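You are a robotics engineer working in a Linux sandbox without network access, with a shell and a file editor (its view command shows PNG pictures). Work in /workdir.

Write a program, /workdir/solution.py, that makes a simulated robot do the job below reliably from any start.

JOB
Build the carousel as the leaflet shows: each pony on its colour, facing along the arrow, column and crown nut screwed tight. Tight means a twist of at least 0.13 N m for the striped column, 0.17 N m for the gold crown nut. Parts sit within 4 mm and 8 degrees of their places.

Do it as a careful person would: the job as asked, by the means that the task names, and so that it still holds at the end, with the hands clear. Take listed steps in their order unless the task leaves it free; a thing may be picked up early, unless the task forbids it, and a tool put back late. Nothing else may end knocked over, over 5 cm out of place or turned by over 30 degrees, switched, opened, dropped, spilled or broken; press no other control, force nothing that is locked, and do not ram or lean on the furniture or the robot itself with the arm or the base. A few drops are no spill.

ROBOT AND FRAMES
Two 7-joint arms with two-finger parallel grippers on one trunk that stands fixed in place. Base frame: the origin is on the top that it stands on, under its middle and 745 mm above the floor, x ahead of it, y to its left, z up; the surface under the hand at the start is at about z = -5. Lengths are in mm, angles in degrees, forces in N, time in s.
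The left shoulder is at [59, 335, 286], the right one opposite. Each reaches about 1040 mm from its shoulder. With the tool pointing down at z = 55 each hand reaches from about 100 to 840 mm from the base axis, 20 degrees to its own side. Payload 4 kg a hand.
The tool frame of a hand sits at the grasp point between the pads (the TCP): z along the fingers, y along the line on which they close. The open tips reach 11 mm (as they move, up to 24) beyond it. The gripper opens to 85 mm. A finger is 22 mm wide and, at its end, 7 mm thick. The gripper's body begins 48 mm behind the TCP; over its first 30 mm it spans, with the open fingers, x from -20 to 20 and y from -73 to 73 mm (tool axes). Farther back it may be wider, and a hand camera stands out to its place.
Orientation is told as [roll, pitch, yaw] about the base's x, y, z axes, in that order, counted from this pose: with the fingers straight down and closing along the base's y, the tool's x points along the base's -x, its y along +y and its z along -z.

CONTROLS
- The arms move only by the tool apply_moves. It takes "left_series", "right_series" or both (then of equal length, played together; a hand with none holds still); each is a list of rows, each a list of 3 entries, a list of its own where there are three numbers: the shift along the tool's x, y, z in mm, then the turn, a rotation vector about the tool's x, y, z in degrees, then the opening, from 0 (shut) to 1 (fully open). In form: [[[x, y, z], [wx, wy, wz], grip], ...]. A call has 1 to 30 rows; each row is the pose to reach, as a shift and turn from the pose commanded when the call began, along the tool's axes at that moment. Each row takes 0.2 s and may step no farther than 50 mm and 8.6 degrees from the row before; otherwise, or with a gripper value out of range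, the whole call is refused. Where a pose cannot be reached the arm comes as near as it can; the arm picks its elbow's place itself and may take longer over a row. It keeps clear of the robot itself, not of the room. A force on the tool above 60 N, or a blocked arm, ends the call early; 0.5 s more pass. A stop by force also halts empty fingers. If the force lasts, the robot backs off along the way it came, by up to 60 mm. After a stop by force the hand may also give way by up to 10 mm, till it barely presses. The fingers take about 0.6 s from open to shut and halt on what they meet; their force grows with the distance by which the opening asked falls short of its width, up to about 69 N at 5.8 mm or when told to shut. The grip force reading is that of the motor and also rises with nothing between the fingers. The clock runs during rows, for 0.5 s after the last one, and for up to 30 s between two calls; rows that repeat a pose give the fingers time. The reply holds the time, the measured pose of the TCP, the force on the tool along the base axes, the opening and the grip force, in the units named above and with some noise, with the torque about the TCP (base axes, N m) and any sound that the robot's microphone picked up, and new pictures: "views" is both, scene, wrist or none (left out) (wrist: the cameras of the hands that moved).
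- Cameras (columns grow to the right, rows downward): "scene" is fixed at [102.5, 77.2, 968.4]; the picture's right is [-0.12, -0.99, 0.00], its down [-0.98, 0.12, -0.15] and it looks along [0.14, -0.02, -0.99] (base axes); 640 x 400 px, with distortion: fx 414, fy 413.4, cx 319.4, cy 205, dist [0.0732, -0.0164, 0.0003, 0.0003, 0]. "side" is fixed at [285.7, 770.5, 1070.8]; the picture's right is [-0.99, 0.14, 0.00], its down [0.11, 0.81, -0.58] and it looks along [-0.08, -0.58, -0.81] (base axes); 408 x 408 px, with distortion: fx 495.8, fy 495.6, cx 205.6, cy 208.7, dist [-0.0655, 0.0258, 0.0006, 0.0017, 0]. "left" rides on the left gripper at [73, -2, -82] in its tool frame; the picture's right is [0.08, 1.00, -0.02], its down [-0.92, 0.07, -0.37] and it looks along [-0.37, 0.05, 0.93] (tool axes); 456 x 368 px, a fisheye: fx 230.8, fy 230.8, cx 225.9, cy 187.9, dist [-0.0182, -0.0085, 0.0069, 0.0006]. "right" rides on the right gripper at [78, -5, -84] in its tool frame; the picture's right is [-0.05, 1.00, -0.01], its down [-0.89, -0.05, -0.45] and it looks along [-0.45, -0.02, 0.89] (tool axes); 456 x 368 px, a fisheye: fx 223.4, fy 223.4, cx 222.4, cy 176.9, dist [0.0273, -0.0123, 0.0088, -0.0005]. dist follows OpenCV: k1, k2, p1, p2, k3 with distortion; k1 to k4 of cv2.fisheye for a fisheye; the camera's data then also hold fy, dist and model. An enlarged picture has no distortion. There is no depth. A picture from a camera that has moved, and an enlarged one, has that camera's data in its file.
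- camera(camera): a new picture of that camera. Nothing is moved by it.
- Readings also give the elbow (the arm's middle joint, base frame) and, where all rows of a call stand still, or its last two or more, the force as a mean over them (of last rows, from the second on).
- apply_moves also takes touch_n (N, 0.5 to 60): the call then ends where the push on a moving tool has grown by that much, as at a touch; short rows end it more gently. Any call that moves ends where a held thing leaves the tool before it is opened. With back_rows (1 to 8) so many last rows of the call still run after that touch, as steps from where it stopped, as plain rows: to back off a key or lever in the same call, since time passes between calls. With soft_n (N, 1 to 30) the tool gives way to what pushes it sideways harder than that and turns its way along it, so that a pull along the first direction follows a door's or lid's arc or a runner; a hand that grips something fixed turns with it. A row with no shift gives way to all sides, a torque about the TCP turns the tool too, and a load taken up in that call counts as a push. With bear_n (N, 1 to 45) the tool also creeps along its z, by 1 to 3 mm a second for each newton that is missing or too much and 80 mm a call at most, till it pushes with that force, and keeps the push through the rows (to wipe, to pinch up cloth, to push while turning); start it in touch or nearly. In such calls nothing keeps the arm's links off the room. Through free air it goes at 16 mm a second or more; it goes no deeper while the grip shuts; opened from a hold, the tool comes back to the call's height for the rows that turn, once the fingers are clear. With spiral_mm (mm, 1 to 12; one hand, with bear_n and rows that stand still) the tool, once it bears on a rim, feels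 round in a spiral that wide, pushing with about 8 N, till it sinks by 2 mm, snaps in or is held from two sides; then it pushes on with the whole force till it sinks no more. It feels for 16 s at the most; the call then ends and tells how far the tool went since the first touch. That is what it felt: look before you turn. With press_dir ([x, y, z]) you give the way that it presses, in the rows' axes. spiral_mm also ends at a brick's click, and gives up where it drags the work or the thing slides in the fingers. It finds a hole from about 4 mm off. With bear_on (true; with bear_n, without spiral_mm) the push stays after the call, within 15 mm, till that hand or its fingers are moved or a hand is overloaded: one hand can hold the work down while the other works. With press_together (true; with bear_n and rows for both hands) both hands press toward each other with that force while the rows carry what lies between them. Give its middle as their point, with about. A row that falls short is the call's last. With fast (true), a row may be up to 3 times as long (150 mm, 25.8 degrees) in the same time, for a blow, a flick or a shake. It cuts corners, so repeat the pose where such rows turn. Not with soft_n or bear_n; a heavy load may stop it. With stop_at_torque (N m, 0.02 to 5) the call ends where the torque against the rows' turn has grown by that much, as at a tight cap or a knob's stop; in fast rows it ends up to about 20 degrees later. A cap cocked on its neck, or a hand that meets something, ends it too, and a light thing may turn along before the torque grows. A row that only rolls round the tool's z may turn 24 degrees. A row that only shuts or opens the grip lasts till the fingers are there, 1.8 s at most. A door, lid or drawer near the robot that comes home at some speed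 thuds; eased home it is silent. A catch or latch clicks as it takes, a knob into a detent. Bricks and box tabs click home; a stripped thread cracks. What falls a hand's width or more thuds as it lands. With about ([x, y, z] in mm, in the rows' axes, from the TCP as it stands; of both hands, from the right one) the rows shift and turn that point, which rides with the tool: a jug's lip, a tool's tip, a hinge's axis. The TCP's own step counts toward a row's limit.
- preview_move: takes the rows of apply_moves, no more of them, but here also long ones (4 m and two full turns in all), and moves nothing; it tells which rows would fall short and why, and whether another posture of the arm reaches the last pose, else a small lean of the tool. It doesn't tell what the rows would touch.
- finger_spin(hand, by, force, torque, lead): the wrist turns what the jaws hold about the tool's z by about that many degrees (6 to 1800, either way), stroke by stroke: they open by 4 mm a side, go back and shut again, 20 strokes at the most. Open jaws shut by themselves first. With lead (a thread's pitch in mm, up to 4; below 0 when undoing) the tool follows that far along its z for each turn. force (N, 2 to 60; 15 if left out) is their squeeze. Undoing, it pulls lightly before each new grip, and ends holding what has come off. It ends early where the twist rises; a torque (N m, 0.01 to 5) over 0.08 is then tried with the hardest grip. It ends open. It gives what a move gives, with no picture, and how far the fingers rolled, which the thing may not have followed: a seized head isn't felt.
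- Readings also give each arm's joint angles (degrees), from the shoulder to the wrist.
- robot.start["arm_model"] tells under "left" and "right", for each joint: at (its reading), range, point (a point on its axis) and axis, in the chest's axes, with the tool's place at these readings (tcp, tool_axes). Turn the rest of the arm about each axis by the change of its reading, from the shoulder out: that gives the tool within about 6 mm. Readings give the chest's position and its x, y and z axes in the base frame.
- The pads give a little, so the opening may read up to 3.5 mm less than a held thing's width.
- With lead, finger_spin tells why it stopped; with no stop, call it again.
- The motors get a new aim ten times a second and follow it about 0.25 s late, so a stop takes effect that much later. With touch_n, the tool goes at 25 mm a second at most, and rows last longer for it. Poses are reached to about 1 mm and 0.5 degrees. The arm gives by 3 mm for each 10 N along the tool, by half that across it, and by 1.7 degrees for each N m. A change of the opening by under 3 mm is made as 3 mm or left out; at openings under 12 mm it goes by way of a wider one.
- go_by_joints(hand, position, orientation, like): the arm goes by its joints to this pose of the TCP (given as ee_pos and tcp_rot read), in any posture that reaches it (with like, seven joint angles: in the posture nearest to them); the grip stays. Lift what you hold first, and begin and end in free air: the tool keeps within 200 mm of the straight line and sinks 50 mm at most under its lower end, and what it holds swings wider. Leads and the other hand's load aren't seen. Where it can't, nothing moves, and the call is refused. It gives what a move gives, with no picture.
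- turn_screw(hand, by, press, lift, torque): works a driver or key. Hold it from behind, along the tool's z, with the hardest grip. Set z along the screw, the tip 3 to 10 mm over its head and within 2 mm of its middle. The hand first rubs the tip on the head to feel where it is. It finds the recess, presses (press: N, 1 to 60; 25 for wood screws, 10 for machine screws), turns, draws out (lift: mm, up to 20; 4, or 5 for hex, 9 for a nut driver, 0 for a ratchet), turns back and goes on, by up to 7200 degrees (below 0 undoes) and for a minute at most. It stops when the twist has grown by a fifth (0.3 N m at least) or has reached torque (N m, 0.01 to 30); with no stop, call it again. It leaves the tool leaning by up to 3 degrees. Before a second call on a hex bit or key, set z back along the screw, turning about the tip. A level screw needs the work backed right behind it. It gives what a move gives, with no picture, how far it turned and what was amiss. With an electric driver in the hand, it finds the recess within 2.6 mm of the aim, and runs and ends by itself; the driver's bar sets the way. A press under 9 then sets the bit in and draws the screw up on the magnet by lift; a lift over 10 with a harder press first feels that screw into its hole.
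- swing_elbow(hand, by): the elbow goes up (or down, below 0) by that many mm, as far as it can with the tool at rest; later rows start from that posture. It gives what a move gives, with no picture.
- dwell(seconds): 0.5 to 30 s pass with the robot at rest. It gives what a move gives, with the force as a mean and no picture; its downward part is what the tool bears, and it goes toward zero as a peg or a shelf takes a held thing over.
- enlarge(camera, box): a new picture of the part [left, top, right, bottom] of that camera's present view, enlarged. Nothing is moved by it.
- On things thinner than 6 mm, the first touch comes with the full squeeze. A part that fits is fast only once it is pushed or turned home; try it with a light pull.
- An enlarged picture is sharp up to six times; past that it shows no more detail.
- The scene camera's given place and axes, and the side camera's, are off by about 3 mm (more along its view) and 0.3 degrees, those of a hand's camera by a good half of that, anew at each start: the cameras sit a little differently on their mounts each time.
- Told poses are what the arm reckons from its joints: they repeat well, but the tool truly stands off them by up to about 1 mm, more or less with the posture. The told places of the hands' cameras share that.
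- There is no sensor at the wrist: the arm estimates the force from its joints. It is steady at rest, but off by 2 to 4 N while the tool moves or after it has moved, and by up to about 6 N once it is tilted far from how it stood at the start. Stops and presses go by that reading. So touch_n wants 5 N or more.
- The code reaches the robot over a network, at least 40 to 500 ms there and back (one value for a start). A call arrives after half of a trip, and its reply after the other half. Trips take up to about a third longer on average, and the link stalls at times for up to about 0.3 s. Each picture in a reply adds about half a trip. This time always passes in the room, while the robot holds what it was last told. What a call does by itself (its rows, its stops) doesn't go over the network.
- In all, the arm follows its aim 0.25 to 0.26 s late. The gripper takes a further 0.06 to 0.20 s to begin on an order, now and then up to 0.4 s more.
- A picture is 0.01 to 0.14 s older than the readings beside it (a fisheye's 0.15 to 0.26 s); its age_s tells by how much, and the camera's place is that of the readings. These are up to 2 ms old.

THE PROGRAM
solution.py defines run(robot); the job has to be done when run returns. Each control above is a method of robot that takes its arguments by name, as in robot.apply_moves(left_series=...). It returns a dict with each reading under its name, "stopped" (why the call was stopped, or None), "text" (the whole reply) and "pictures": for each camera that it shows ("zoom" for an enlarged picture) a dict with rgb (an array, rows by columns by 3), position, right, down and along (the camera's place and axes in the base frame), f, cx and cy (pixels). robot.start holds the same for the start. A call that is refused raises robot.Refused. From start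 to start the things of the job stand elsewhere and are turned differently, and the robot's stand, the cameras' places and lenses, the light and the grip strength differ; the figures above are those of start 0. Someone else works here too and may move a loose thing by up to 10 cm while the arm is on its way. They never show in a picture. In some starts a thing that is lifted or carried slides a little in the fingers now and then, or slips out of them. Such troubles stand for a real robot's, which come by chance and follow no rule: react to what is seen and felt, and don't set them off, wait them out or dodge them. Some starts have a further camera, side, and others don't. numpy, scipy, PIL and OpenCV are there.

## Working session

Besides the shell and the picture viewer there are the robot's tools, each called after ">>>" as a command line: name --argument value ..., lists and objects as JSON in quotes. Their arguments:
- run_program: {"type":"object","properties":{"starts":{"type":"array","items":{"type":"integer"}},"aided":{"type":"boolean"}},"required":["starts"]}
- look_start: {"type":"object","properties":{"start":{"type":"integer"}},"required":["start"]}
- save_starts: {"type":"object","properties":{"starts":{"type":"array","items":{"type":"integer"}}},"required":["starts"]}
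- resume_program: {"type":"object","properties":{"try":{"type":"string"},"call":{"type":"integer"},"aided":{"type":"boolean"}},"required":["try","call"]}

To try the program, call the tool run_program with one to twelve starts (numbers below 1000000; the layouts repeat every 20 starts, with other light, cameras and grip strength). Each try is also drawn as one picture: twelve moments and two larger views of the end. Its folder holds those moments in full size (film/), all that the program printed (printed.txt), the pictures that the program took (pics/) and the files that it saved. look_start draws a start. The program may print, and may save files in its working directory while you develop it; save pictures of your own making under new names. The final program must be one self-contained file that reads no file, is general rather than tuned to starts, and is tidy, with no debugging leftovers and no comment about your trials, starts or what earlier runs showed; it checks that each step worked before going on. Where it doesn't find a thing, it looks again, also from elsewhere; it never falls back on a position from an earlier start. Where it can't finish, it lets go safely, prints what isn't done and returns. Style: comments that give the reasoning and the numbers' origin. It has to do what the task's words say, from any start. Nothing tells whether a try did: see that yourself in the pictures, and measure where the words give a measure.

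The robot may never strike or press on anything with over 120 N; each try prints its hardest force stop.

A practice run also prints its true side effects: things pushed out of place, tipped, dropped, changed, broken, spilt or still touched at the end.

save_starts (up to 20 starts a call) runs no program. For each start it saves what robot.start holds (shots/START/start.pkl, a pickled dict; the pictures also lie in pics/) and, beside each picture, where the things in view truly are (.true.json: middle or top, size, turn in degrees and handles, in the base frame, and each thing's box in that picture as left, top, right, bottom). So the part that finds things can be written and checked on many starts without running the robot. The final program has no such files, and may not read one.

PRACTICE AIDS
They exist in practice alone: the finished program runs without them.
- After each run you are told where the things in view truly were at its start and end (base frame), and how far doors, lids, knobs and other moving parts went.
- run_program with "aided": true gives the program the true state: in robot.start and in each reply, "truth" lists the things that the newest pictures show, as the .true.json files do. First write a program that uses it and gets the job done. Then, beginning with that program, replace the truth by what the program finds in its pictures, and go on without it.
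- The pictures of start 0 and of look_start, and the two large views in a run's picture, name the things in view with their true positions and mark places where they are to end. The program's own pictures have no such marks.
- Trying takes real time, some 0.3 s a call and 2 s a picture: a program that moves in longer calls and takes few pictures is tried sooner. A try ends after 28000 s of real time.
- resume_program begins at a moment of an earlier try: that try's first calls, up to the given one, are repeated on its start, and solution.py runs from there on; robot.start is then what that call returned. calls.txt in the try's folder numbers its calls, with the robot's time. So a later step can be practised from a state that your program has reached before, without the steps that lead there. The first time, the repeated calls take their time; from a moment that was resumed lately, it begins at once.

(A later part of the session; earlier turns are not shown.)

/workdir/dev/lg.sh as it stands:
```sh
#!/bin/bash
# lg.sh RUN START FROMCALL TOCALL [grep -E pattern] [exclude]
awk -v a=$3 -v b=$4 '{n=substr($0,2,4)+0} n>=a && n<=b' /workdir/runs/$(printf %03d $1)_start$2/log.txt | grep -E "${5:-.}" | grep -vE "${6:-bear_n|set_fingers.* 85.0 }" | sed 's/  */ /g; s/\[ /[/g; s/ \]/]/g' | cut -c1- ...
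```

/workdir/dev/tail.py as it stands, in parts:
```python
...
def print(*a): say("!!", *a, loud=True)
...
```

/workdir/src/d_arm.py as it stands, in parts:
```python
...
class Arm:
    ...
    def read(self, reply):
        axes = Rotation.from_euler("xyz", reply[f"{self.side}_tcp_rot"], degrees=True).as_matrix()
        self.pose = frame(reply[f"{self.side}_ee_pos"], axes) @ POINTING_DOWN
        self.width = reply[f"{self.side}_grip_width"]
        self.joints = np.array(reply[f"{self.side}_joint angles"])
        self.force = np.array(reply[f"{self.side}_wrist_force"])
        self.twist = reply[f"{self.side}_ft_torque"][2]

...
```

```bash
cd /workdir && ls runs/013_start1 | grep -v "^f[0-9]"; cat > dev/sc.py <<'E'
import sys,re
run=int(sys.argv[1])
for s in sys.argv[2:]:
    L=open(f'/workdir/runs/{run:03d}_start{s}/log.txt').read().splitlines()
    out=None
    for l in L:
        t=l[14:].strip()
        if t.startswith('advance'): name=t.split(None,1)[1]
        if t=='screw': out=f'== start {s} {name} call {l[1:5]}\n'; 
        if out is not None:
            m=re.match(r'bear_n (\d+) (-?\d+) \[.*?, .*?, (.*?)\] \[.*?, .*?, (.*?)\] q7 \S+ T (\S+)',t)
            if m: out+=f'{m[2]}'+(f'p{m[1]}' if m[1]!='14' else '')+f':{m[3]}/{int(round(float(m[5])*100))} '
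            m=re.match(r'set_fingers -> \w+ (\S+) reads (\S+)',t)
            if m and float(m[2])>float(m[1])+1.5: out+=f'\n  w{m[2]} '
            if t.startswith('screw ->') or t.startswith('withdraw'): print(out,t); out=None
E
python3 dev/sc.py 13 0 2 3 4 5
```

```text
calls.txt
dump.pkl
film
film.png
log.txt
pics
printed.txt
solution.py
== start 0 column call   45
46:121.5/11 46:120.4/18 46:119.6/18 46:118.9/7 46:118.5/17 
  w28.4 46:117.0/12 46:116.1/19 46:115.0/14 46:114.2/21 46:113.3/11 
  w28.7 46:116.8/14 46:115.5/20 46:114.5/5 46:113.8/10 46:113.1/21 
  w28.7 15:117.3/10 15:117.2/1 15:116.9/6 15:116.5/9 15:116.0/13 15:115.7/10 15:115.6/15 15:115.2/13 15:114.8/10 15:114.5/4 15:114.3/1 15:114.0/14 15:113.8/6 15:113.8/12 15:113.5/3 15:113.1/6 
  w28.1 15:115.9/3 15:115.7/-6 15:115.4/-4 15:115.1/2 15:114.8/6 15:114.3/7 15:113.9/6 15:113.6/13 15:113.2/1 15:113.0/8 15:112.7/13 15:112.5/25 2:112.5/13 2:112.3/15 2:112.3/24 15:112.1/31 2:112.1/37 2:111.9/55 2:111.7/51  screw -> {'column'}
== start 0 nut call  354
46:179.6/18 2:179.5/10 2:179.5/7 2:179.5/5 46:179.2/11 46:178.8/16 46:178.4/13 46:178.3/9 
  w27.5 46:178.1/14 46:177.7/3 46:177.4/11 46:177.0/8 46:176.5/8 
  w27.5 46:176.1/13 46:175.6/-3 46:175.4/7 46:175.0/4 46:174.4/7 
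  w27.5 15:175.0/7 15:174.9/18 15:174.8/12 15:174.7/10 15:174.5/13 15:174.4/10 15:174.3/9 15:174.1/-6 15:174.0/22 2:173.9/23 2:173.9/9 2:173.9/10 15:173.8/6 15:173.7/6 15:173.6/10 15:173.4/-3 15:173.3/8 15:173.0/15 
  w28.1 15:173.5/1 15:173.4/9 15:173.3/3 15:173.2/16 15:173.1/6 15:173.0/2 15:172.9/9 15:172.7/2 15:172.6/0 15:172.5/5 15:172.4/11 15:172.2/3 15:172.1/4 15:171.3/31 2:171.0/15 2:170.8/13 2:170.9/26 15:169.8/66 2:169.6/58 2:169.3/50 2:169.2/41  screw -> {'column', 'nut'}
== start 2 column call   74
46:125.0/4 46:124.9/12 46:124.5/-4 46:124.3/-6 46:123.8/8 
  w27.6 46:123.5/-6 46:123.2/0 46:122.9/-12 46:122.6/-3 46:122.1/-10 
  w27.1 46:122.2/-1 46:121.9/-11 46:121.5/-5 46:121.1/5 46:120.7/-1 
  w26.9 15:120.6/-9 15:120.5/2 15:120.4/1 15:120.3/-5 15:120.2/-4 15:120.1/3 15:119.9/-3 15:120.0/8 15:119.9/17 2:119.9/4 2:119.8/6 2:119.8/-6 15:119.7/1 15:119.4/-7 15:119.3/-2 15:119.1/-14 15:119.0/-4 15:118.9/2 
  w26.9 15:116.9/-22 15:116.8/-5 15:116.7/3 15:116.4/51 2:116.3/48 2:116.1/53 2:115.9/48  screw -> {'column'}
== start 2 nut call  347
46:184.7/2 46:184.5/10 46:184.1/6 46:183.5/12 46:183.2/6 
  w26.0 46:184.0/18 2:183.9/8 2:183.9/3 2:183.6/5 46:183.2/10 46:183.0/7 46:182.6/7 46:181.8/6 
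  w26.0 46:179.0/-7 46:178.7/9 46:178.4/10 46:178.0/-1 46:177.5/-4 
  w26.5 15:180.0/8 15:180.0/11 15:179.9/15 15:179.9/5 15:179.8/6 15:179.7/-1 15:179.6/9 15:179.5/-1 15:179.4/13 15:179.0/11 15:178.8/3 15:178.6/5 15:178.5/18 15:178.4/0 15:178.3/11 15:178.2/-2 
  w25.5 15:178.9/9 15:178.9/-3 15:178.8/30 2:178.8/49 2:178.7/39 2:178.7/43  screw -> {'nut', 'column'}
== start 3 column call  118
46:120.4/-6 46:120.1/-3 46:119.8/-10 46:119.2/0 46:118.8/-1 
  w28.5 46:119.6/-6 46:119.0/-9 46:118.6/6 2:118.5/5 2:118.5/-2 2:118.5/-6 46:118.1/1 46:117.7/-1 
  w28.5 46:118.1/-12 46:117.7/-1 46:117.4/-5 46:117.1/-6 46:116.7/-9 
  w28.0 15:115.9/-3 15:115.8/-5 15:115.7/-7 15:115.7/-1 15:115.5/1 15:115.4/-8 15:115.3/-5 15:115.2/1 15:114.9/-13 15:114.7/4 15:114.6/0 15:114.5/7 2:114.4/-2 2:114.4/-1 2:114.4/2 15:114.2/2 15:114.1/6 15:113.7/16 2:113.3/33 2:113.0/23 2:112.7/23  screw -> {'column'}
== start 4 column call   93
46:128.2/6 2:127.4/-2 2:126.5/-11 2:125.5/-14 46:123.0/0 46:120.8/-5 46:120.5/-11 46:120.1/-2 
  w28.1 46:124.2/-6 46:121.0/9 2:120.9/-2 2:120.9/-2 2:120.9/8 46:120.5/-11 46:120.4/-2 46:120.1/7 
  w28.1 46:123.0/-9 46:119.7/0 46:119.4/-19 46:118.8/-11 46:118.4/-6 
  w28.1 15:123.7/-6 15:122.9/2 15:121.8/-5 15:120.2/-18 15:119.5/-4 15:119.3/-12 15:119.2/-4 15:119.1/15 2:119.1/0 2:119.1/-7 2:119.1/-3 15:119.0/4 15:119.0/15 2:118.9/-2 2:118.9/-16 2:118.9/18 15:118.8/-10 15:118.7/-2 15:118.6/-10 15:118.5/0 15:118.4/-4 
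  w27.3 15:123.4/2 15:122.1/-7 15:121.6/20 2:121.5/8 2:121.0/2 2:120.2/10 2p22:119.9/-1 2p22:119.8/0 2p22:119.8/11 15:119.7/2 15:119.4/-9 15:119.3/-8 15:119.2/-11 15:119.0/-2 15:118.8/-9 15:118.7/-16 15:118.6/-6 15:118.5/-9 15:118.4/17 2:118.4/-9 2:118.4/12 2:118.3/3 15:118.4/-1 
  w28.1 15:119.9/3 15:119.8/-2 15:119.6/7 2:119.6/9 2:119.6/19 2:119.6/11 2p22:119.7/-13 2p22:119.7/-8 2p22:119.6/13 15:119.5/-3 15:119.4/-7 15:119.3/-14 15:119.2/-6 15:119.1/4 15:119.0/3 15:118.9/-13 15:118.8/0 15:118.7/-8 15:118.6/-2 15:118.3/-3 15:118.1/-27 
  w27.5 15:120.6/10 2:119.7/-3 2:119.6/-5 2:119.6/2 15:119.5/2 15:119.3/-11 15:119.4/-3 15:119.3/-13 15:119.2/-2 15:119.1/24 2:119.0/6 2:119.0/-4 2:119.0/-3 15:118.9/0 15:118.8/-6 15:118.7/7 2:118.6/8 2:118.6/9 2:118.6/-4 15:118.5/-2 15:118.4/7 2:118.4/-2 2:118.4/13 2:118.4/-19 15:118.3/0 15:118.2/3 
  w27.3 15:120.4/1 15:119.8/10 2:119.8/-18 2:119.8/-9 2:119.7/4 15:119.6/5 15:119.5/5 15:119.4/-15 15:119.3/7 15:119.2/4 15:119.1/-6 15:118.9/-3 15:118.8/2 15:118.7/0 15:118.5/-4 15:118.4/-8 15:118.3/5 15:118.2/-4 
  w28.1  withdraw
== start 4 column call  291
15:128.8/-3 15:126.9/-11 15:126.6/-3 15:124.8/-6 15:123.3/8 2:122.4/-5 2:121.8/-4 2:121.3/5 15:120.4/-13 15:119.5/12 2:119.2/2 2:119.2/1 2:119.2/2 15:119.1/10 2:119.0/1 2:119.0/1 2:119.0/8 15:118.9/8 15:118.8/12 2:118.7/-10 2:118.7/-10 2:118.7/-20 15:118.6/3 15:118.5/-16 15:118.4/-4 15:118.3/-8 
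  w28.1 15:123.8/-4 15:122.6/-13 15:120.6/2 15:119.8/-11 15:119.6/0 15:119.5/-10 15:119.4/-12 15:118.8/-11 15:118.7/-1 15:118.6/-1 15:118.5/13 2:118.5/-4 2:118.5/-1 2:118.5/2 15:118.3/4 15:118.3/-11 15:118.4/-13 15:118.3/10 2:118.3/-7 2:118.3/-11 2:118.3/0 
  w28.1 15:123.5/-16 15:121.9/1 15:120.2/6 15:119.7/-4 15:119.4/8 2:119.3/-10 2:119.3/4 2:119.3/3 15:119.1/-1 15:119.0/8 15:118.9/-12 15:118.9/-16 15:118.8/-24 15:118.7/12 2:118.7/-21 2:118.6/6 2:118.6/-1 15:118.5/5 15:118.4/0 15:118.3/1 15:118.2/1 
  w27.3 15:123.4/-5 15:122.3/-17 15:121.4/-12 15:119.9/-9 15:119.4/8 15:119.2/-2 15:119.1/-24 15:119.0/-7 15:118.8/9 2:118.8/-10 2:118.8/6 2:118.8/-20 15:118.7/8 15:118.7/-1 15:118.6/4 15:118.5/7 15:118.4/3 15:118.2/5 
  w28.1 15:121.2/-9 15:119.3/-10 15:118.2/-23 15:118.1/-12 15:118.0/-7 15:117.9/9 15:117.7/16 2:117.7/5 2:117.7/2 2:117.7/-10 15:117.5/-2 15:117.4/0 15:117.2/-6 15:117.2/-23 15:117.0/0 15:117.0/4 15:116.9/8 15:116.8/-1 
  w27.3 15:121.0/-14 15:119.9/1 15:119.4/-1 15:118.7/-2 15:117.5/6 15:117.1/8 15:116.6/4 15:116.1/1 15:116.0/-7 15:115.9/6 15:115.8/4 15:115.6/-9 15:115.6/3 15:115.5/-5 15:115.3/29 2:115.3/33 2:115.3/26 2:115.3/36  screw -> {'column'}
== start 5 column call  115
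46:124.8/1 46:124.1/-4 46:123.4/5 46:122.7/10 46:122.3/-10 
  w28.1 46:122.7/0 46:122.1/-5 46:121.6/-1 46:121.3/1 46:120.9/-3 
  w27.6 46:121.8/-4 46:121.2/0 46:120.7/-12 46:120.2/-17 46:119.7/-8 
  w27.6 15:120.5/4 15:120.4/-1 15:120.2/3 15:120.1/4 15:119.9/-6 15:119.7/-8 15:119.6/1 15:119.2/4 15:119.0/-9 15:118.8/0 15:118.7/-3 15:118.6/-4 15:118.4/-16 15:118.2/-3 15:118.0/-5 15:117.8/-8 
  w28.1 15:118.8/-8 15:118.7/-7 15:118.5/-3 15:118.3/-7 15:118.2/-10 15:117.9/-6 15:117.7/0 15:117.5/-6 15:117.2/-8 15:117.1/-2 15:116.9/0 15:116.7/-5 15:116.6/5 15:116.4/5 15:116.2/-3 15:115.9/1 
  w28.1 15:115.7/8 2:115.3/23 2:115.0/20 2:114.5/19  screw -> {'column'}
```

```bash
cd /workdir && sed -n '93,116p' runs/013_start1/calls.txt | cut -c1-300; ls runs; for r in 004 005 006 007 008; do echo == $r; head -c 1500 runs/${r}_start0/printed.txt; done
```

```text
93 174.8 s apply_moves
94 175.9 s apply_moves
95 177.3 s apply_moves
96 179.1 s apply_moves
97 185.1 s apply_moves
98 186.3 s dwell
99 186.6 s enlarge
100 188.3 s apply_moves
101 189.3 s apply_moves
102 190.2 s apply_moves
103 193.6 s apply_moves
104 195.6 s apply_moves
105 197.7 s apply_moves
106 199.7 s apply_moves
107 202.1 s apply_moves
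108 204.0 s apply_moves
109 205.0 s apply_moves
110 206.0 s apply_moves
111 207.3 s apply_moves
112 211.3 s apply_moves
113 212.7 s apply_moves
114 214.7 s apply_moves
115 216.7 s apply_moves
116 218.6 s apply_moves
002_start0
003_start0
004_start0
005_start0
006_start0
007_start0
008_start0
009_start0
010_start1
010_start14
010_start15
010_start19
010_start2
010_start4
010_start5
010_start9
011_start0
012_start0
012_start1
012_start2
013_start0
013_start1
013_start2
013_start3
013_start4
013_start5
== 004
refused it found no way there; nothing moved
jgo left [ -9.  32.   0.  81.  -4. 112.  -5.] [ -9.  32.   2.  81.  -5. 112.  -4.] [ 0.3 -0.3 -0.7]  16.1
 left p [353.6 359.3  94.2] rpy [  -0.3  -45.2 -164.8] w 85.3 F [ 1.3 -1.6 -1.4] T [0.25 0.12 0.13] q [-9.5 49.4  0.3 92.5 -3.8 83.2 -3.2] t 17.9
jgo left [  5.  31.  -0.  79. -10. 109. -15.] [  4.  31.  -0.  79. -10. 108. -15.] [-0.2 -0.7 -0.1]  22.9
 left p [376.4 253.7  83.7] rpy [   0.   -39.8 -169.9] w 85.3 F [-1.   0.5  0.1] T [ 0.07 -0.17  0.39] q [ 4.3 48.4 -0.2 92.5 -9.4 78.1 -9.5] t 24.7
jgo left [-14.  -1.   0. 103.   0.  78. 104.] [-15.  -1.  -1. 103.  -0.  78. 104.] [ 0.1  0.3 -0.1]  34.0
jgo right [ 93.  35.  12.  77.  20. 105.  38.] [ 91.  35.   9.  77.  22. 106.  37.] [ 0.2 -0.1  0.1]  44.0
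 right p [204.9  11.6 119.7] rpy [ -0.2 -45.  -60. ] w 85.3 F [-2.5 -0.1  1.6] T [ 0.31 -0.08  0.13] q [90.6 48.4  8.  87.8 19.1 82.5 27.4] t 45.6
jgo right [ 97.   1.  -0. 126.  58.  50.  75.] [ 94.   1.  -3. 126.  58.  50.  75.] [ 0.1 -0.3  0.2]  53.0
 right p [217.2  33.3  83.7] rpy [ -0.4 -45.   30.1] w 85.3 F [-1.3 -1.5  0.1] T [ 0.16 -0.22  0.11] q [ 89.4  38.9 -10.4 141.9 110.   51.2   3.2] t 55.4
jgo right [-12.   2.  -0. 123. -67.  88. -54.] [-10.   2.   2. 123. -67.  89. -54.] [-0.   0.  -0.2]  67.3
jgo left [ 26.   1.   0. 111.  -0.  68. -26.] [  6.   2. -20. 110.   0.  68. -26.] [-0.2  0.1  0.1]  74.8
jgo left [ 26.   1.   0. 111.   0.  68.  64.] [  4.   2. -22. 110.   1.  68.  64.] [ 0.2  0.1 -0.1]  80.8
== 005
jgo left [-21.  16.   0. 112. -38.  88. -40.] [-20.  15.   2. 112. -38.  88. -39.] [-0.6 -0.  -0.4]  12.1
 left p [336.1 228.5 169.6] rpy [  -0.4  -50.4 -104.5] w 85.3 F [ 0.2 -0.4 -1.5] T [-0.15 -0.29  0.34] q [-21.3  31.1  -0.3 121.6 -41.7  68.9 -23.8] t 13.7
jgo right [ 51.   9.  -0. 119.   0.  52. -61.] [ 47.   9.  -5. 119.   1.  52. -62.] [-0.4  0.3  0. ]  24.6
 right p [255.8 -86.4 111.8] rpy [  0.2   0.  170. ] w 40.3 F [-1.2 -0.8 -0.2] T [ 0.21 -0.14  0.04] q [ 50.2  19.3  -1.  127.    0.7  33.8 -61.7] t 27.2
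grip |  | None | {}
    right p [255.4 -86.3 111.9] rpy [1.000e-01 0.000e+00 1.701e+02] w 9.3 F [-1.4 -0.2 -0.1] T [ 0.13 -0.18  0.01] q [ 50.2  19.3  -1.1 127.1   0.7  33.7 -61.8] t 28.6
 right p [292.4  71.9 148.9] rpy [-1.0e-01  0.0e+00  1.7e+02] w 9.3 F [-1.5 -2.1 -0.2] T [ 0.22 -0.2   0.  ] q [ 58.4  30.5  -2.1  96.7   1.3  52.7 -70.9] t 32.5
right STOP stopped in row 1 (right hand): the force on the tool changed by as much as was asked; the commanded pose now lies on the row's line, as far along as the tool got
touch |  | stopped in row 1 (right hand): the force on the tool changed by as much as was asked; the commanded pose now lies on the row's line, as far along as the tool got | {'stopped in row 1 (right hand)': "the force on the tool changed by as much as was asked; the commanded pose now lies on the row's line, as far along as the tool got"}
    right p [292.6  73.2 141.9] rpy [-1.0e-01  1.0e-01  1.7e+02] w 9.3 F [ 0.9 -1.9  0.7] T [0.09 0.08 0.06] q == 006
 right p [292.1  73.4 137.1] rpy [ 0.1 -0.1  0. ] w 14.8 F [-1.  -1.2  0.1] T [ 0.13 -0.07 -0.16] q [ 37.6  36.7 -35.   96.4  24.8  54.7  98.1] t 119.9
 right p [292.5  73.5 137.2] rpy [ 0.   0.  -0.3] w 9.6 F [-1.4 -2.1  0.4] T [ 0.32 -0.14 -0.16] q [ 37.6  36.7 -34.9  96.3  24.7  54.9  98. ] t 121.5
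30 [292.5  73.9 136.9] [  0.2   0.  -30.1] [-2.9 -4.7 20.2] [-0.01 -0.1  -0.14] 
60 [292.6  74.1 136.5] [  0.2   0.  -60.1] [-3.7 -5.8 20. ] [-0.11 -0.21 -0.09] 
90 [292.7  74.3 136.3] [  0.2   0.1 -90.2] [-2.6 -5.6 18.7] [ 0.15 -0.06 -0.18] 
120 [293.1  74.4 136.1] [   0.1    0.2 -120. ] [-3.2 -6.2 19.7] [ 0.22 -0.09 -0.04] 
150 [293.3  74.3 136.2] [  -0.     0.3 -150.3] [-2.  -6.8 20.7] [ 0.17 -0.12  0.02] 
180 [293.4  74.3 136. ] [   0.     0.2 -179.9] [-3.9 -6.3 19.6] [ 0.16 -0.34 -0.09] 
210 [293.3  74.2 135.7] [ -0.1   0.1 149.8] [-2.2 -6.1 20.2] [-0.07  0.05 -0.1 ] 
240 [293.5  74.4 135.3] [ -0.1  -0.1 119.8] [-2.1 -4.7 20.3] [-0.07  0.11 -0.11] 
270 [293.3  74.4 135.1] [-0.1 -0.2 90. ] [-1.6 -5.2 18.4] [-0.14  0.12  0.  ] 
300 [293.2  74.7 134.9] [-0.1 -0.2 59.8] [-2.3 -5.6 19.6] [ 0.23 -0.02 -0.06] 
   truth column ([293.0, 75.0, 89.0], -113.0, 0)
   truth platform ([293.0, 75.0, 17.0], -83.0, 0)
 right p [291.4  71.7 132.3] rpy [0.  0.1 0. ] w 18.0 F [-0.6 -2.  -0.2] T [ 0.31 -0.04 -0.04] q [ 35.7  38.  -38.1  96.9  27.6  55.   95.8] t 149.5
 right p [291.1  71.9 132.5] rpy [ 0.   0.1 -0.2] w 9.6 F [-0.7 -2.  -0.5] T [ 0.3  -0.01 -0.01] q [ 35.7  37.9 -38.1  96.8  27.5== 007
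 right p [292.4  73.2 131.4] rpy [   0.     0.2 -160. ] w 9.6 F [ 2.2 -0.2  1.8] T [ 0.48 -0.16 -0.02] q [ 62.9  32.    4.4  97.9  -2.9  50.1 -37.3] t 172.0
 right p [290.7  71.8 131.3] rpy [   0.     0.1 -159.9] w 18.0 F [-1.5 -2.5  3.1] T [ 0.2  -0.22 -0.05] q [ 63.   31.8   4.4  98.2  -2.9  50.  -37.3] t 173.2
 right p [292.7  73.3 136.6] rpy [ -0.    0.3 -10.1] w 18.0 F [-1.2 -2.3 -0.4] T [ 0.36 -0.13 -0.05] q [ 36.9  37.1 -35.8  96.2  25.2  55.   88. ] t 187.4
 right p [292.7  72.8 137.6] rpy [  0.    0.3 -10.2] w 9.6 F [-1.3 -3.9  0.2] T [ 0.35 -0.13 -0.02] q [ 36.9  37.  -35.8  96.2  25.1  55.2  88. ] t 188.8
   truth column ([291.0, 73.0, 89.0], -52.0, 0)
   truth platform ([291.0, 73.0, 17.0], -83.0, 0)
   truth board ([316.0, 86.0, 4.0], -80.0, 0)
 right p [293.5  75.  137.6] rpy [  0.1   0.1 -10.2] w 9.6 F [-3.3 -8.1 31.3] T [-0.15  0.05 -0.05] q [ 37.1  37.1 -35.8  95.9  25.3  55.1  87.8] t 190.8
8 137.2 -18.1 27.4 [-0.03 -0.07 -0.06 -0.07] -0.06 
16 136.6 -26.0 29.6 [-0.09 -0.1  -0.1  -0.12] -0.1 
24 136.4 -34.0 27.1 [-0.03 -0.06 -0.06 -0.05] -0.05 
32 136.3 -41.8 25.9 [-0.05 -0.06 -0.07 -0.07] -0.06 
40 136.2 -49.7 26.0 [-0.04 -0.06 -0.06 -0.06] -0.06 
48 136.1 -58.1 26.9 [0.08 0.04 0.03 0.04] 0.05 
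   truth column ([292.0, 78.0, 89.0], -96.0, 0)
   truth platform ([292.0, 78.0, 17.0], -83.0, 0)
56 135.9 -66.1 25.0 [0.05 0.04 0.05 0.02] 0.04 
64 135.9 -73.8 26.4 [-0.03 -0.05 -0.04 -0.06] -0.04 
72 135.8 -82.1 27.1 [-0.09 -0.09 -0.1  -0.09] -0.09 
80 135.8 -89.7 == 008
spin |  | None | {'fingers rolled': 577.0, 'strokes': 11}
    right p [290.7  72.9 134.9] rpy [   0.    -1.  -168.5] w 14.8 F [-0.9 -1.9  0.6] T [ 0.25 -0.07 -0.08] q7 -45.5 t 198.9
   truth column ([290.0, 73.0, 88.0], -64.0, 0)
   truth platform ([290.0, 73.0, 17.0], 76.0, 0)
   truth board ([317.0, 86.0, 4.0], -80.0, 0)
grip right p [291.7  73.  119.9] rpy [  -0.3   -0.3 -100.1] w 28.4 F [-2.7 -1.4  1.4] T [ 0.27 -0.08 -0.01] q7 10.4 t 204.7
0.12 stopped in row 5 (right hand): the torque grew by the amount asked; the commanded pose is now the measured one 
turned right p [293.1  73.6 120. ] rpy [  -0.1   -0.1 -100.7] w 28.4 F [-0.2 -1.6  0.6] T [ 0.35 -0.15 -0.16] q7 9.8 t 206.4
dwell right p [292.9  73.7 120. ] rpy [  -0.1   -0.1 -100.6] w 28.4 F [ 1.2 -2.   0.3] T [ 0.35 -0.17 -0.13] q7 9.9 t 208.2
   truth column ([293.0, 73.0, 88.0], -64.0, 0)
   truth platform ([293.0, 73.0, 17.0], 75.0, 0)
   truth board ([318.0, 86.0, 4.0], -81.0, 0)
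grip right p [292.8  73.5 120.5] rpy [  0.   -0.1 -99.9] w 28.4 F [-1.8 -1.9 -1.4] T [ 0.27 -0.3  -0.17] q7 10.4 t 212.2
0.2 stopped in row 6 (right hand): the torque grew by the amount asked; the commanded pose is now the measured one 
turned right p [293.2  75.6 120.2] rpy [   0.1    0.3 -102.6] w 28.4 F [ 0.  -2.2  1. ] T [ 0.26 -0.11 -0.19] q7 8.1 t 214.1
dwell right p [293.3  75.7 120.2] rpy [   0.     0.3 -102.6] w 28.4 F [-0.5 -2.2  0.1] T [ 0.22 -0.08 -0.17] q7 8.1 t 215.9
   truth column ([293.0, 75.0, 88.0], -67.0, 0)
   truth
```

```bash
cd /workdir && cat > solution.py <<'E'
import numpy as np
def run(robot):
    S='right'
    def show(t,r):
        print(t, r[S+'_ee_pos'], 'w',r[S+'_grip_width'],'gf',r[S+'_gripper_force'],'F',r[S+'_wrist_force'],'T',r[S+'_ft_torque'][2], (r.get('stopped') or '')[:40])
    def tr():
        r=robot.camera(camera=S)
        print('   ',[(t['name'][:14],t['centre'],t['yaw']) for t in r['truth'] if 'column' in t['name'] or 'platform' in t['name']])
    def mv(t,dz=0,rot=0,g=0,n=1,**k):
        r=robot.apply_moves(right_series=[[[0,0,dz*(i+1)/n],[0,0,rot*(i+1)/n],g/85] for i in range(n)],**k); show(t,r); return r
    show('start',robot.start); tr()
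    z0=robot.start[S+'_ee_pos'][2]
    for i in range(2): r=mv('still 20.8',0,0,20.8,5,bear_n=14)
    for i in range(2): r=mv('turn 20.8',0,46,20.8,2,bear_n=14)
    tr()
    r=mv('shut',0,0,0)
    for i in range(3): r=mv('turn 0',0,46,0,2,bear_n=14)
    tr()
    for dz in (0,4,8):
        r=mv('relax',-4,0,0); r=mv('open',0,0,46)
        r=mv('back',r[S+'_ee_pos'][2]-(z0-2+dz),-230 if dz==0 else -138,46,12)
        r=mv('shut',0,0,0)
        for b in (14,22,30): r=mv(f'dz{dz} turn b{b}',0,46,0,2,bear_n=b)
        tr()
E
```

```text
(no output)
```

>>> resume_program --try "013_start1" --call 103 --aided true

```text
start 1: the program ran to its end; ended at 253 s after 35 calls; force stops 0; side effects: carousel column is still touched; picture: runs/014_start1/film.png
truly, at the start (base frame, mm): pink carousel pony middle [239.0, 244.0, 52.0], turned -79.0 degrees; teal carousel pony middle [256.0, 153.0, 52.0], turned -79.0 degrees; purple carousel pony middle [334.0, 168.0, 52.0], turned -79.0 degrees; yellow carousel pony middle [316.0, 259.0, 52.0], turned -79.0 degrees; striped canopy middle [433.0, -187.0, 25.0], turned -126.0 degrees; blue pennant middle [282.0, 314.0, 3.0], turned -8.0 degrees; striped column middle [312.0, -112.0, 69.0], turned -60.0 degrees; gold crown nut middle [250.0, -86.0, 15.0], turned 156.0 degrees; carousel leaflet middle [630.0, 6.0, 129.0], turned -79.0 degrees; carousel platform middle [336.0, 11.0, 20.0], turned -79.0 degrees; green work board middle [354.0, 15.0, 6.0], turned -79.0 degrees; toilet roll middle [574.0, 376.0, 45.0], turned -72.0 degrees; pink t-shirt middle [476.0, -445.0, 28.0], its own corners (two of the hem, then the upper outer ends) [[496.0, -522.0, -2.0], [474.0, -453.0, -2.0], [563.0, -378.0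, -3.0], [411.0, -514.0, -3.0]], the middle of its top edge [482.0, -359.0, 1.0], 20% lying open
truly, at the end (base frame, mm): pink carousel pony middle [240.0, 243.0, 52.0], turned -79.0 degrees; teal carousel pony middle [257.0, 152.0, 52.0], turned -79.0 degrees; purple carousel pony middle [335.0, 167.0, 52.0], turned -79.0 degrees; yellow carousel pony middle [317.0, 258.0, 52.0], turned -79.0 degrees; striped canopy middle [434.0, -187.0, 25.0], turned -126.0 degrees; blue pennant middle [282.0, 315.0, 3.0], turned -8.0 degrees; striped column middle [337.0, 11.0, 96.0], turned -158.0 degrees; gold crown nut middle [460.0, -21.0, 19.0], turned 68.0 degrees; carousel platform middle [337.0, 11.0, 19.0], turned -79.0 degrees; green work board middle [355.0, 15.0, 6.0], turned -79.0 degrees; carousel leaflet middle [630.0, 6.0, 129.0], turned -79.0 degrees; toilet roll middle [574.0, 376.0, 45.0], turned -72.0 degrees
 27.3 gf 27.4 F [-1.0, -1.1, 13.5] T 0.08 
turn 20.8 [336.8, 10.8, 126.8] w 27.3 gf 28.1 F [-0.8, -2.5, 13.5] T -0.03 
turn 20.8 [336.5, 10.7, 126.3] w 27.3 gf 28.3 F [-2.9, -1.9, 13.6] T 0.08 
    [('striped column', [337.0, 11.0, 98.0], -156.0), ('carousel platf', [337.0, 11.0, 20.0], -79.0)]
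shut [336.5, 10.8, 126.3] w 27.3 gf 28.1 F [-3.0, -2.1, 14.2] T 0.1 
turn 0 [336.6, 11.2, 125.3] w 27.3 gf 28.0 F [-2.9, -2.5, 13.7] T 0.0 
turn 0 [336.7, 11.6, 124.8] w 27.3 gf 28.1 F [-2.4, -0.5, 11.7] T 0.05 
turn 0 [337.3, 11.9, 123.7] w 26.0 gf 32.0 F [-2.4, 0.2, 11.2] T 0.08 
    [('striped column', [337.0, 12.0, 97.0], 67.0), ('carousel platf', [337.0, 12.0, 20.0], -79.0)]
relax [337.3, 11.8, 123.7] w 26.0 gf 31.8 F [-0.6, 1.9, 2.2] T 0.1 
open [337.3, 11.8, 123.6] w 45.6 gf 0.1 F [1.6, 0.4, -2.3] T 0.05 
back [337.6, 10.4, 123.4] w 45.6 gf 0.1 F [1.2, 0.9, -0.9] T 0.12 
shut [337.5, 10.8, 123.3] w 26.7 gf 33.1 F [2.0, 1.4, -0.8] T 0.09 
dz0 turn b14 [337.4, 10.4, 122.6] w 26.7 gf 32.8 F [-1.3, -3.5, 14.3] T 0.0 
dz0 turn b22 [337.0, 11.1, 118.6] w 26.4 gf 32.9 F [0.5, -0.8, 17.7] T 0.19 
dz0 turn b30 [337.6, 11.5, 114.6] w 26.4 gf 32.7 F [-1.4, -3.8, 28.4] T 0.07 
    [('striped column', [337.0, 11.0, 96.0], -67.0), ('carousel platf', [337.0, 11.0, 19.0], -79.0)]
relax [337.6, 11.5, 114.6] w 26.4 gf 33.1 F [-0.1, -1.4, 19.8] T 0.07 
open [337.6, 11.1, 114.9] w 45.6 gf 0.1 F [1.7, 0.9, 0.6] T 0.07 
back [337.1, 10.7, 119.0] w 45.6 gf 0.2 F [2.3, 0.2, -2.1] T 0.01 
shut [337.1, 10.9, 118.8] w 26.4 gf 32.5 F [2.0, 0.4, -1.6] T 0.01 
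dz4 turn b14 [337.2, 11.1, 118.2] w 26.4 gf 32.9 F [0.6, -1.6, 12.6] T 0.06 
dz4 turn b22 [337.5, 11.7, 114.7] w 26.4 gf 32.7 F [-2.2, -3.9, 19.1] T -0.03 
dz4 turn b30 [337.9, 11.7, 114.2] w 26.4 gf 33.0 F [-3.6, -5.3, 31.7] T 0.05 
    [('striped column', [338.0, 11.0, 96.0], -103.0), ('carousel platf', [338.0, 11.0, 19.0], -79.0)]
relax [338.0, 11.7, 114.2] w 26.4 gf 33.5 F [-1.3, -2.1, 23.0] T 0.04 
open [337.9, 11.7, 114.6] w 45.6 gf 0.1 F [0.9, 0.3, 0.6] T 0.01 
back [337.1, 10.3, 122.3] w 45.6 gf 0.1 F [1.5, 1.5, -2.4] T 0.03 
shut [337.2, 11.0, 122.8] w 26.7 gf 33.2 F [2.4, 2.4, -0.6] T 0.06 
dz8 turn b14 [337.3, 11.3, 122.3] w 26.7 gf 32.6 F [-0.4, -2.5, 14.1] T -0.02 
dz8 turn b22 [337.4, 11.6, 118.2] w 26.4 gf 33.6 F [1.1, -3.3, 17.2] T -0.01 
dz8 turn b30 [338.4, 11.6, 113.8] w 26.4 gf 33.0 F [-1.9, -3.2, 27.7] T -0.09 
    [('striped column', [337.0, 11.0, 96.0], -158.0), ('carousel platf', [337.0, 11.0, 19.0], -79.0)]
```

```bash
cd /workdir && head -8 runs/014_start1/printed.txt
dev/lg.sh 13 4 0 70 . "set_fingers|swing|calibrate|slide|stopped: stopped|measure board" | cut -c1-170 | head -50; echo; dev/lg.sh 13 5 0 100 . "set_fingers|calibrate|stopped: stopped|measure board|spot ->" | cut -c1-200 | head -70
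```

```text
start [337.0, 10.8, 127.5] w 27.3 gf 27.8 F [0.5, 0.8, 0.2] T 0.11 stopped in row 13 (right hand): the forc
    [('striped column', [336.0, 11.0, 99.0], -64.0), ('carousel platf', [336.0, 11.0, 20.0], -79.0)]
still 20.8 [337.1, 10.9, 127.4] w 27.3 gf 27.7 F [-1.7, -2.3, 12.3] T 0.12 
still 20.8 [337.1, 11.0, 127.4] w 27.3 gf 27.4 F [-1.0, -1.1, 13.5] T 0.08 
turn 20.8 [336.8, 10.8, 126.8] w 27.3 gf 28.1 F [-0.8, -2.5, 13.5] T -0.03 
turn 20.8 [336.5, 10.7, 126.3] w 27.3 gf 28.3 F [-2.9, -1.9, 13.6] T 0.08 
    [('striped column', [337.0, 11.0, 98.0], -156.0), ('carousel platf', [337.0, 11.0, 20.0], -79.0)]
shut [336.5, 10.8, 126.3] w 27.3 gf 28.1 F [-3.0, -2.1, 14.2] T 0.1 
[8 17.2] spot -> platform m=0.92 [271.6 -101.8 18.7] yaw -98.3 lean 0.2| err [2.6 2.2 -5.4] yaw -0 tilt 0 age 8
[8 17.2] fit#1 spot_board board m=0.67 moved [10.7 -0.1 -0.1] [290.1 -104.7 -3.3] yaw -98.3 lean 0.2 | err [2.1 1.3 -5.4] yaw -0 tilt 0 age 8
[8 17.2] fit#2 spot_board board m=0.67 moved [10.7 -0.1 -0.1] [290.1 -104.7 -3.3] yaw -98.3 lean 0.2 | err [2.1 1.3 -5.4] yaw -0 tilt 0 age 8
[8 17.2] fit#3 spot_board board m=0.67 moved [-13.3 -0.1 -0.1] [290.1 -104.7 -3.4] yaw -98.3 lean 0.2 | err [2.1 1.3 -5.4] yaw -0 tilt 0 age 8
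[8 17.2] spot -> platform m=0.92 [271.8 -101.8 17.8] yaw -98.4 lean 0.1| err [2.8 2.2 -6.3] yaw -0 tilt 0 age 8
[8 17.2] spot -> canopy m=0.88 [300.6 -327.5 -7.5] yaw 47.8 lean 0.9| err [3.3 0.3 -11.1] yaw -59 tilt 0 age 0
[8 17.2] spot -> column m=0.64 [163.8 -243.2 -3.2] yaw -0.6 lean 0.3| err [2. 1.5 -9.2] yaw -87 tilt 0 age 0
[8 17.2] spot -> teal pony m=0.79 [256.4 161.9 -3.4] yaw -98.7 lean 2.2| err [4.4 3.5 -8.] yaw -1 tilt 3 age 0
[8 17.2] spot -> purple pony m=0.77 [242.9 66.1 -2.9] yaw -98.6 lean 2.1| err [3.5 2.8 -7.5] yaw -1 tilt 3 age 0
[8 17.2] spot -> pink pony m=0.79 [336.6 150.2 -3.2] yaw -98.7 lean 2.5| err [4.2 3.6 -7.8] yaw -1 tilt 3 age 0
[8 17.2] spot -> yellow pony m=0.79 [323. 55.5 -2.9] yaw -98.4 lean 2.9| err [4.3 2.4 -7.5] yaw -0 tilt 3 age 0
[8 17.2] spot -> nut m=0.64 [132.7 -209.2 10.1] yaw -107.8 lean 90.7| err [1.5 2.7 2.9] yaw 88 tilt 113 age 0
[8 17.2] spot -> pennant m=0.80 [349.4 96.5 -3.6] yaw -140.7 lean 0.4| err [-48.7 -13.8 20.9] yaw -71 tilt 87 age 0
[8 17.2] measure platform
[18 42.0] fit#5 measure platform m=0.88 moved [0. 0. 0.] [267.3 -104.2 25.6] yaw -98.1 lean 0.1 | err [-1.7 -0.2 1.5] yaw -0 tilt 0 age 0
[18 42.0] measure -> True size [0.953 0.953 1.]
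[18 42.0] set_upright None
[18 42.0] measure nut
[24 52.1] fit#7 measure nut m=0.63 moved [0.1 -0.1 0.1] [130.6 -211.3 14.6] yaw -110.2 lean 109.8 | err [0.2 0.2 2.2] yaw 86 tilt 113 age 0
[24 52.1] measure -> True size [0.953 0.953 1.]
[24 52.1] misfit -> nut [-23.2 202.3 -36.9] yaw -157.9 lean 109.2
[24 52.1] plan -> None
[24 52.1] plan -> left h11 tool [108.6 -204.4 23.7] yaw 162.7 lean 135.2 to board tool [373. -219.1 22.3] yaw -106.8 lean 115.0 cpu 12
[24 52.1] grasp 
[27 60.2] withdraw 
[28 62.0] !! it found no way there; nothing moved
[28 62.0] measure platform
[40 78.7] fit#10 measure platform m=0.90 moved [0. -0. 0.] [268.3 -103.3 25.4] yaw -98.1 lean 0.1 | err [-0.7 0.7 1.3] yaw -0 tilt 0 age 0
[40 78.7] measure -> True size [0.955 0.955 1.]
[40 78.7] set_upright None
[40 78.7] measure nut
[46 92.9] fit#12 measure nut m=0.64 moved [-0. 0. -0.] [131.2 -210.6 12.4] yaw -106.4 lean 108.4 | err [0.5 0.2 0.3] yaw 90 tilt 113 age 0
[46 92.9] measure -> True size [0.955 0.955 1.]
[46 92.9] misfit -> nut [-22.4 202.3 -39.2] yaw -154.1 lean 107.8
[46 92.9] plan -> None
[46 92.9] plan -> left h11 tool [109.2 -204.8 22.] yaw 165.2 lean 136.6 to board tool [372.1 -219. 22.3] yaw -103.2 lean 115.0 cpu 14
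[46 92.9] grasp 
[49 98.0] withdraw 
[50 99.7] !! it found no way there; nothing moved
[50 99.7] measure platform
[57 108.8] fit#14 measure platform m=0.91 moved [0. 0. -0.] [269.1 -103.8 25.1] yaw -98.1 lean 0.1 | err [0.2 0.2 1.] yaw -0 tilt 0 age 0
[57 108.8] measure -> True size [0.957 0.957 1.]
[57 108.8] set_upright None
[57 108.8] measure nut
[63 124.0] fit#16 measure nut m=0.65 moved [0. -0. 0.1] [131.1 -210.6 12.4] yaw -106.5 lean 108.7 | err [0.5 0.2 0.2] yaw 89 tilt 113 age 0
[63 124.0] measure -> True size [0.957 0.957 1.]
[63 124.0] misfit -> nut [-22.4 202.3 -39.2] yaw -154.2 lean 108.0
[63 124.0] plan -> None
[63 124.0] plan -> left h11 tool [109.1 -204.8 21.8] yaw 165.3 lean 136.3 to board tool [372.5 -219.4 22.3] yaw -104.0 lean 115.0 cpu 16
[63 124.0] grasp 

[1 3.4] swing -> left [199.9 572.2 380.2] yaw -29.9 lean 179.9 q [-58. -5. 2. 98. 0. 87. 90.] like [-60. -5. -0. 98. -0. 87. 90.]
[2 11.9] swing -> right [200.6 -571.5 380.] yaw 29.9 lean 179.8 q [-54. -5. 6. 98. 0. 87. 89.] like [-60. -5. 0. 98. -0. 87. 90.]
[8 11.9] fit#1 spot_board board m=0.77 moved [-0.7 -0.3 -0.] [320.7 -66.5 -3.2] yaw -87.4 lean 0.2 | err [3.7 -1.5 -1.2] yaw -0 tilt 0 age 7
[8 11.9] fit#2 spot_board board m=0.77 moved [11.2 -0.3 -0.] [320.7 -66.5 -3.2] yaw -87.4 lean 0.2 | err [3.7 -1.5 -1.2] yaw -0 tilt 0 age 7
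[8 11.9] fit#3 spot_board board m=0.77 moved [-0.7 -0.4 -0.] [320.7 -66.5 -3.2] yaw -87.4 lean 0.2 | err [3.7 -1.5 -1.2] yaw -0 tilt 0 age 7
[8 11.9] measure platform
[9 27.7] swing -> right [340.1 -119.2 112.4] yaw 44.9 lean 179.7 q [37. 23. -0. 120. 0. 37. 8.] like [37. 23. -0. 121. 0. 37. 8.]
[18 34.5] fit#5 measure platform m=0.90 moved [0. 0. 0.] [297.6 -65.6 20.9] yaw -87.6 lean 0.2 | err [-0.4 0.4 0.8] yaw -1 tilt 0 age 0
[18 34.5] measure -> True size [0.958 0.958 1.]
[18 34.5] set_upright None
[18 34.5] measure nut
[19 42.2] swing -> right [174. -110.7 108.9] yaw -90.1 lean 179.9 q [90. 15. 34. 139. -16. 30. -133.] like [91. 16. 34. 138. -18. 30. -132.]
[24 50.3] fit#7 measure nut m=0.59 moved [-0.1 0. 0.1] [127.6 -107.3 4.3] yaw -28.0 lean 84.8 | err [0.2 0.6 -0.3] yaw -88 tilt 88 age 0
[24 50.3] fit#8 measure nut m=0.41 moved [0.1 0. 0.2] [122. -133.8 3.1] yaw -175.4 lean 84.5 | err [0.7 4.1 -1.4] yaw 125 tilt 88 age 0
[24 50.3] fit#9 measure nut m=0.59 moved [0. -0. 0.] [127.7 -107.3 4.3] yaw -28.0 lean 85.0 | err [0.2 0.6 -0.3] yaw -88 tilt 88 age 0
[24 50.3] measure -> True size [0.958 0.958 1.]
[24 50.3] misfit -> nut [22.7 273.5 -52.1] yaw -91.5 lean 85.0
[24 50.3] plan -> None
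[24 50.3] plan -> None
[24 50.3] plan -> right h11 tool [123.3 -115.6 23.2] yaw 62.2 lean 174.8 to board tool [207. 36.6 30.7] yaw 64.8 lean 174.8 cpu 15
[24 50.3] grasp 
[26 65.1] swing -> right [122.8 -115.8 60.8] yaw 62.0 lean 174.7 q [71. 24. -1. 141. -2. 21. -9.] like [72. 23. -0. 141. -3. 21. -8.]
[28 66.2] fit#11 sight nut m=0.68 moved [0. 0.1 0.1] [127.8 -107.3 4.5] yaw -28.6 lean 85.4 | err [0.2 0.7 -0.2] yaw -89 tilt 88 age 0
[28 66.2] fit#12 sight nut m=0.68 moved [0. 0.1 0.1] [127.8 -107.3 4.5] yaw -28.6 lean 85.4 | err [0.2 0.7 -0.2] yaw -89 tilt 88 age 0
[29 67.9] slide {'touch_n': 7.0} left [-0.5 -0. -0.3] [123.8 -115.6 44.6] yaw 61.5 lean 175.3 F [1.3 0. 0.7] T 0.03 w 39.6
[30 69.4] slide {'touch_n': 7.0} left [-0.1 -0. 0.7] [123.4 -115.6 25.6] yaw 61.5 lean 175.3 F [-0.8 -0.6 0.8] T -0.04 w 39.6
[32 71.9] put 
[35 77.0] swing -> right [207.2 36.3 108.4] yaw 64.6 lean 175.0 q [66. 30. -2. 108. 0. 47. -4.] like [68. 30. -0. 108. -1. 47. -3.]
[38 81.2] fit#13 aim nut m=0.78 moved [-0.2 -0. -0.1] [210.9 45.2 30.7] yaw -26.5 lean 87.8 | err [-0.2 0.9 -0.7] yaw -88 tilt 87 age 0
[38 81.2] fit#14 aim nut m=0.48 moved [0.3 0.9 -1.1] [208.5 40.2 23.2] yaw -26.3 lean 91.1 | err [-2.6 -4.1 -9.1] yaw -87 tilt 87 age 0
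[41 83.4] fit#15 aim nut m=0.73 moved [-0.3 -0.6 0.3] [211.1 44.7 30.5] yaw -25.5 lean 85.0 | err [0.3 0.3 -0.1] yaw -87 tilt 84 age 0
[41 83.4] fit#16 aim nut m=0.55 moved [-0.6 1.7 -0.8] [209.3 40.1 24.7] yaw -30.6 lean 86.5 | err [-2.8 -3.6 -6.4] yaw -92 tilt 84 age 0
[42 84.8] slide {'touch_n': 7.0} left [-0.4 0.6 0.5] [207.8 37.2 36.5] yaw 66.3 lean 172.6 F [1.4 -0.9 0.4] T -0.06 w 26.0
[43 85.9] slide {'touch_n': 7.0} left [-0.1 -0.7 -0.1] [207.5 38.5 35.6] yaw 66.4 lean 172.6 F [1. -0.4 0.4] T -0.06 w 26.0
[44 86.7] slide {'touch_n': 7.0} left [0.6 0.1 -0.4] [206.8 37.7 34.4] yaw 67.0 lean 172.3 F [0.4 -0.3 1.5] T 0.01 w 26.0
[45 89.1] slide {'touch_n': 7.0} left [0.1 0.4 -6.7] [207.3 37.4 29.7] yaw 66.4 lean 172.5 F [0.1 1.3 1.5] T -0.06 w 26.0
[45 89.1] withdraw 
[45 89.1] release 
[47 91.6] set_upright None
[47 91.6] measure nut
[54 98.5] fit#17 measure nut m=0.81 moved [0. 0. 0.] [204.5 39.6 17.6] yaw -21.2 lean 113.5 | err [0.3 0.9 1.2] yaw 120 tilt 114 age 0
[54 98.5] measure -> True size [0.958 0.958 1.]
[54 98.5] misfit -> nut [188.4 270.1 -38.4] yaw -84.8 lean 113.6
[54 98.5] plan -> None
[54 98.5] plan -> None
[54 98.5] plan -> None
[54 98.5] !! no hand gets at the nut
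[54 98.5] measure platform
[60 107.1] fit#19 measure platform m=0.90 moved [-0. -0. 0.] [297.5 -65.8 20.7] yaw -87.6 lean 0.1 | err [-0.5 0.2 0.6] yaw -1 tilt 0 age 0
[60 107.1] measure -> True size [0.959 0.959 1.]
[60 107.1] set_upright None
[60 107.1] measure nut
[66 117.7] fit#21 measure nut m=0.59 moved [-0. -1.3 -1.6] [193.1 40.4 11.1] yaw -9.6 lean 112.8 | err [-0.6 -1.3 -5.1] yaw 156 tilt 114 age 0
[66 117.7] fit#22 measure nut m=0.59 moved [0.1 0. 0.2] [193. 41. 10.3] yaw -6.2 lean 106.6 | err [-0.2 -1.3 -4.2] yaw 160 tilt 114 age 0
[66 117.7] fit#23 measure nut m=0.61 moved [-0. -0. -0.1] [193.2 41. 10.4] yaw -3.9 lean 106.8 | err [-0.2 -1.3 -4.2] yaw 162 tilt 114 age 0
[66 117.7] measure -> True size [0.959 0.959 1.]
[66 117.7] misfit -> nut [184.6 280.9 -45.6] yaw -67.4 lean 107.0
[66 117.7] plan -> None
[66 117.7] plan -> None
[66 117.7] plan -> right h14 tool [192.5 27.6 24.3] yaw 174.8 lean 178.2 to board tool [200.5 23.2 29.6] yaw 57.5 lean 178.2 cpu 24
[66 117.7] grasp 
[68 131.0] swing -> right [192.7 28.1 92.6] yaw 174.7 lean 178.4 q [69. 28. 0. 116. -3. 37. 109.] like [68. 28. -0. 116. -3. 36. 109.]
[71 133.9] fit#25 sight nut m=0.54 moved [-3.8 0.1 -0.] [187.9 41.2 10.4] yaw 1.6 lean 106.7 | err [3. -1.1 -4.3] yaw 170 tilt 114 age 0
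[71 133.9] fit#26 sight nut m=0.55 moved [0.6 -2.1 -0.] [187.8 41.1 10.4] yaw 1.7 lean 106.7 | err [3. -1.2 -4.2] yaw 170 tilt 114 age 0
[72 135.6] slide {'touch_n': 7.0} left [0.3 0.2 0.4] [188.1 27.6 44.8] yaw -179.5 lean 178.4 F [0.6 -0.5 1.6] T -0.15 w 50.4
[73 137.1] slide {'touch_n': 7.0} left [-0.3 -0.2 -0.8] [188.7 28. 28.] yaw -179.6 lean 178.4 F [0.6 0.9 0.8] T 0.00 w 50.4
[75 139.0] put 
[78 148.9] swing -> right [200.4 23.2 78.2] yaw 57.7 lean 178.3 q [69. 29. 0. 119. 1. 30. -12.] like [69. 29. 0. 119. 1. 30. -12.]
[81 151.9] fit#27 aim nut m=0.45 moved [0.4 1.1 -0.2] [213.5 18.7 32.7] yaw -116.4 lean 106.7 | err [-2.1 -2.4 -4.8] yaw 176 tilt 112 age 0
[81 151.9] fit#28 aim nut m=0.54 moved [-0.7 -0.2 0.2] [214.6 21. 35.4] yaw -114.5 lean 106.8 | err [-1.2 -0.4 -2.3] yaw 177 tilt 112 age 0
```

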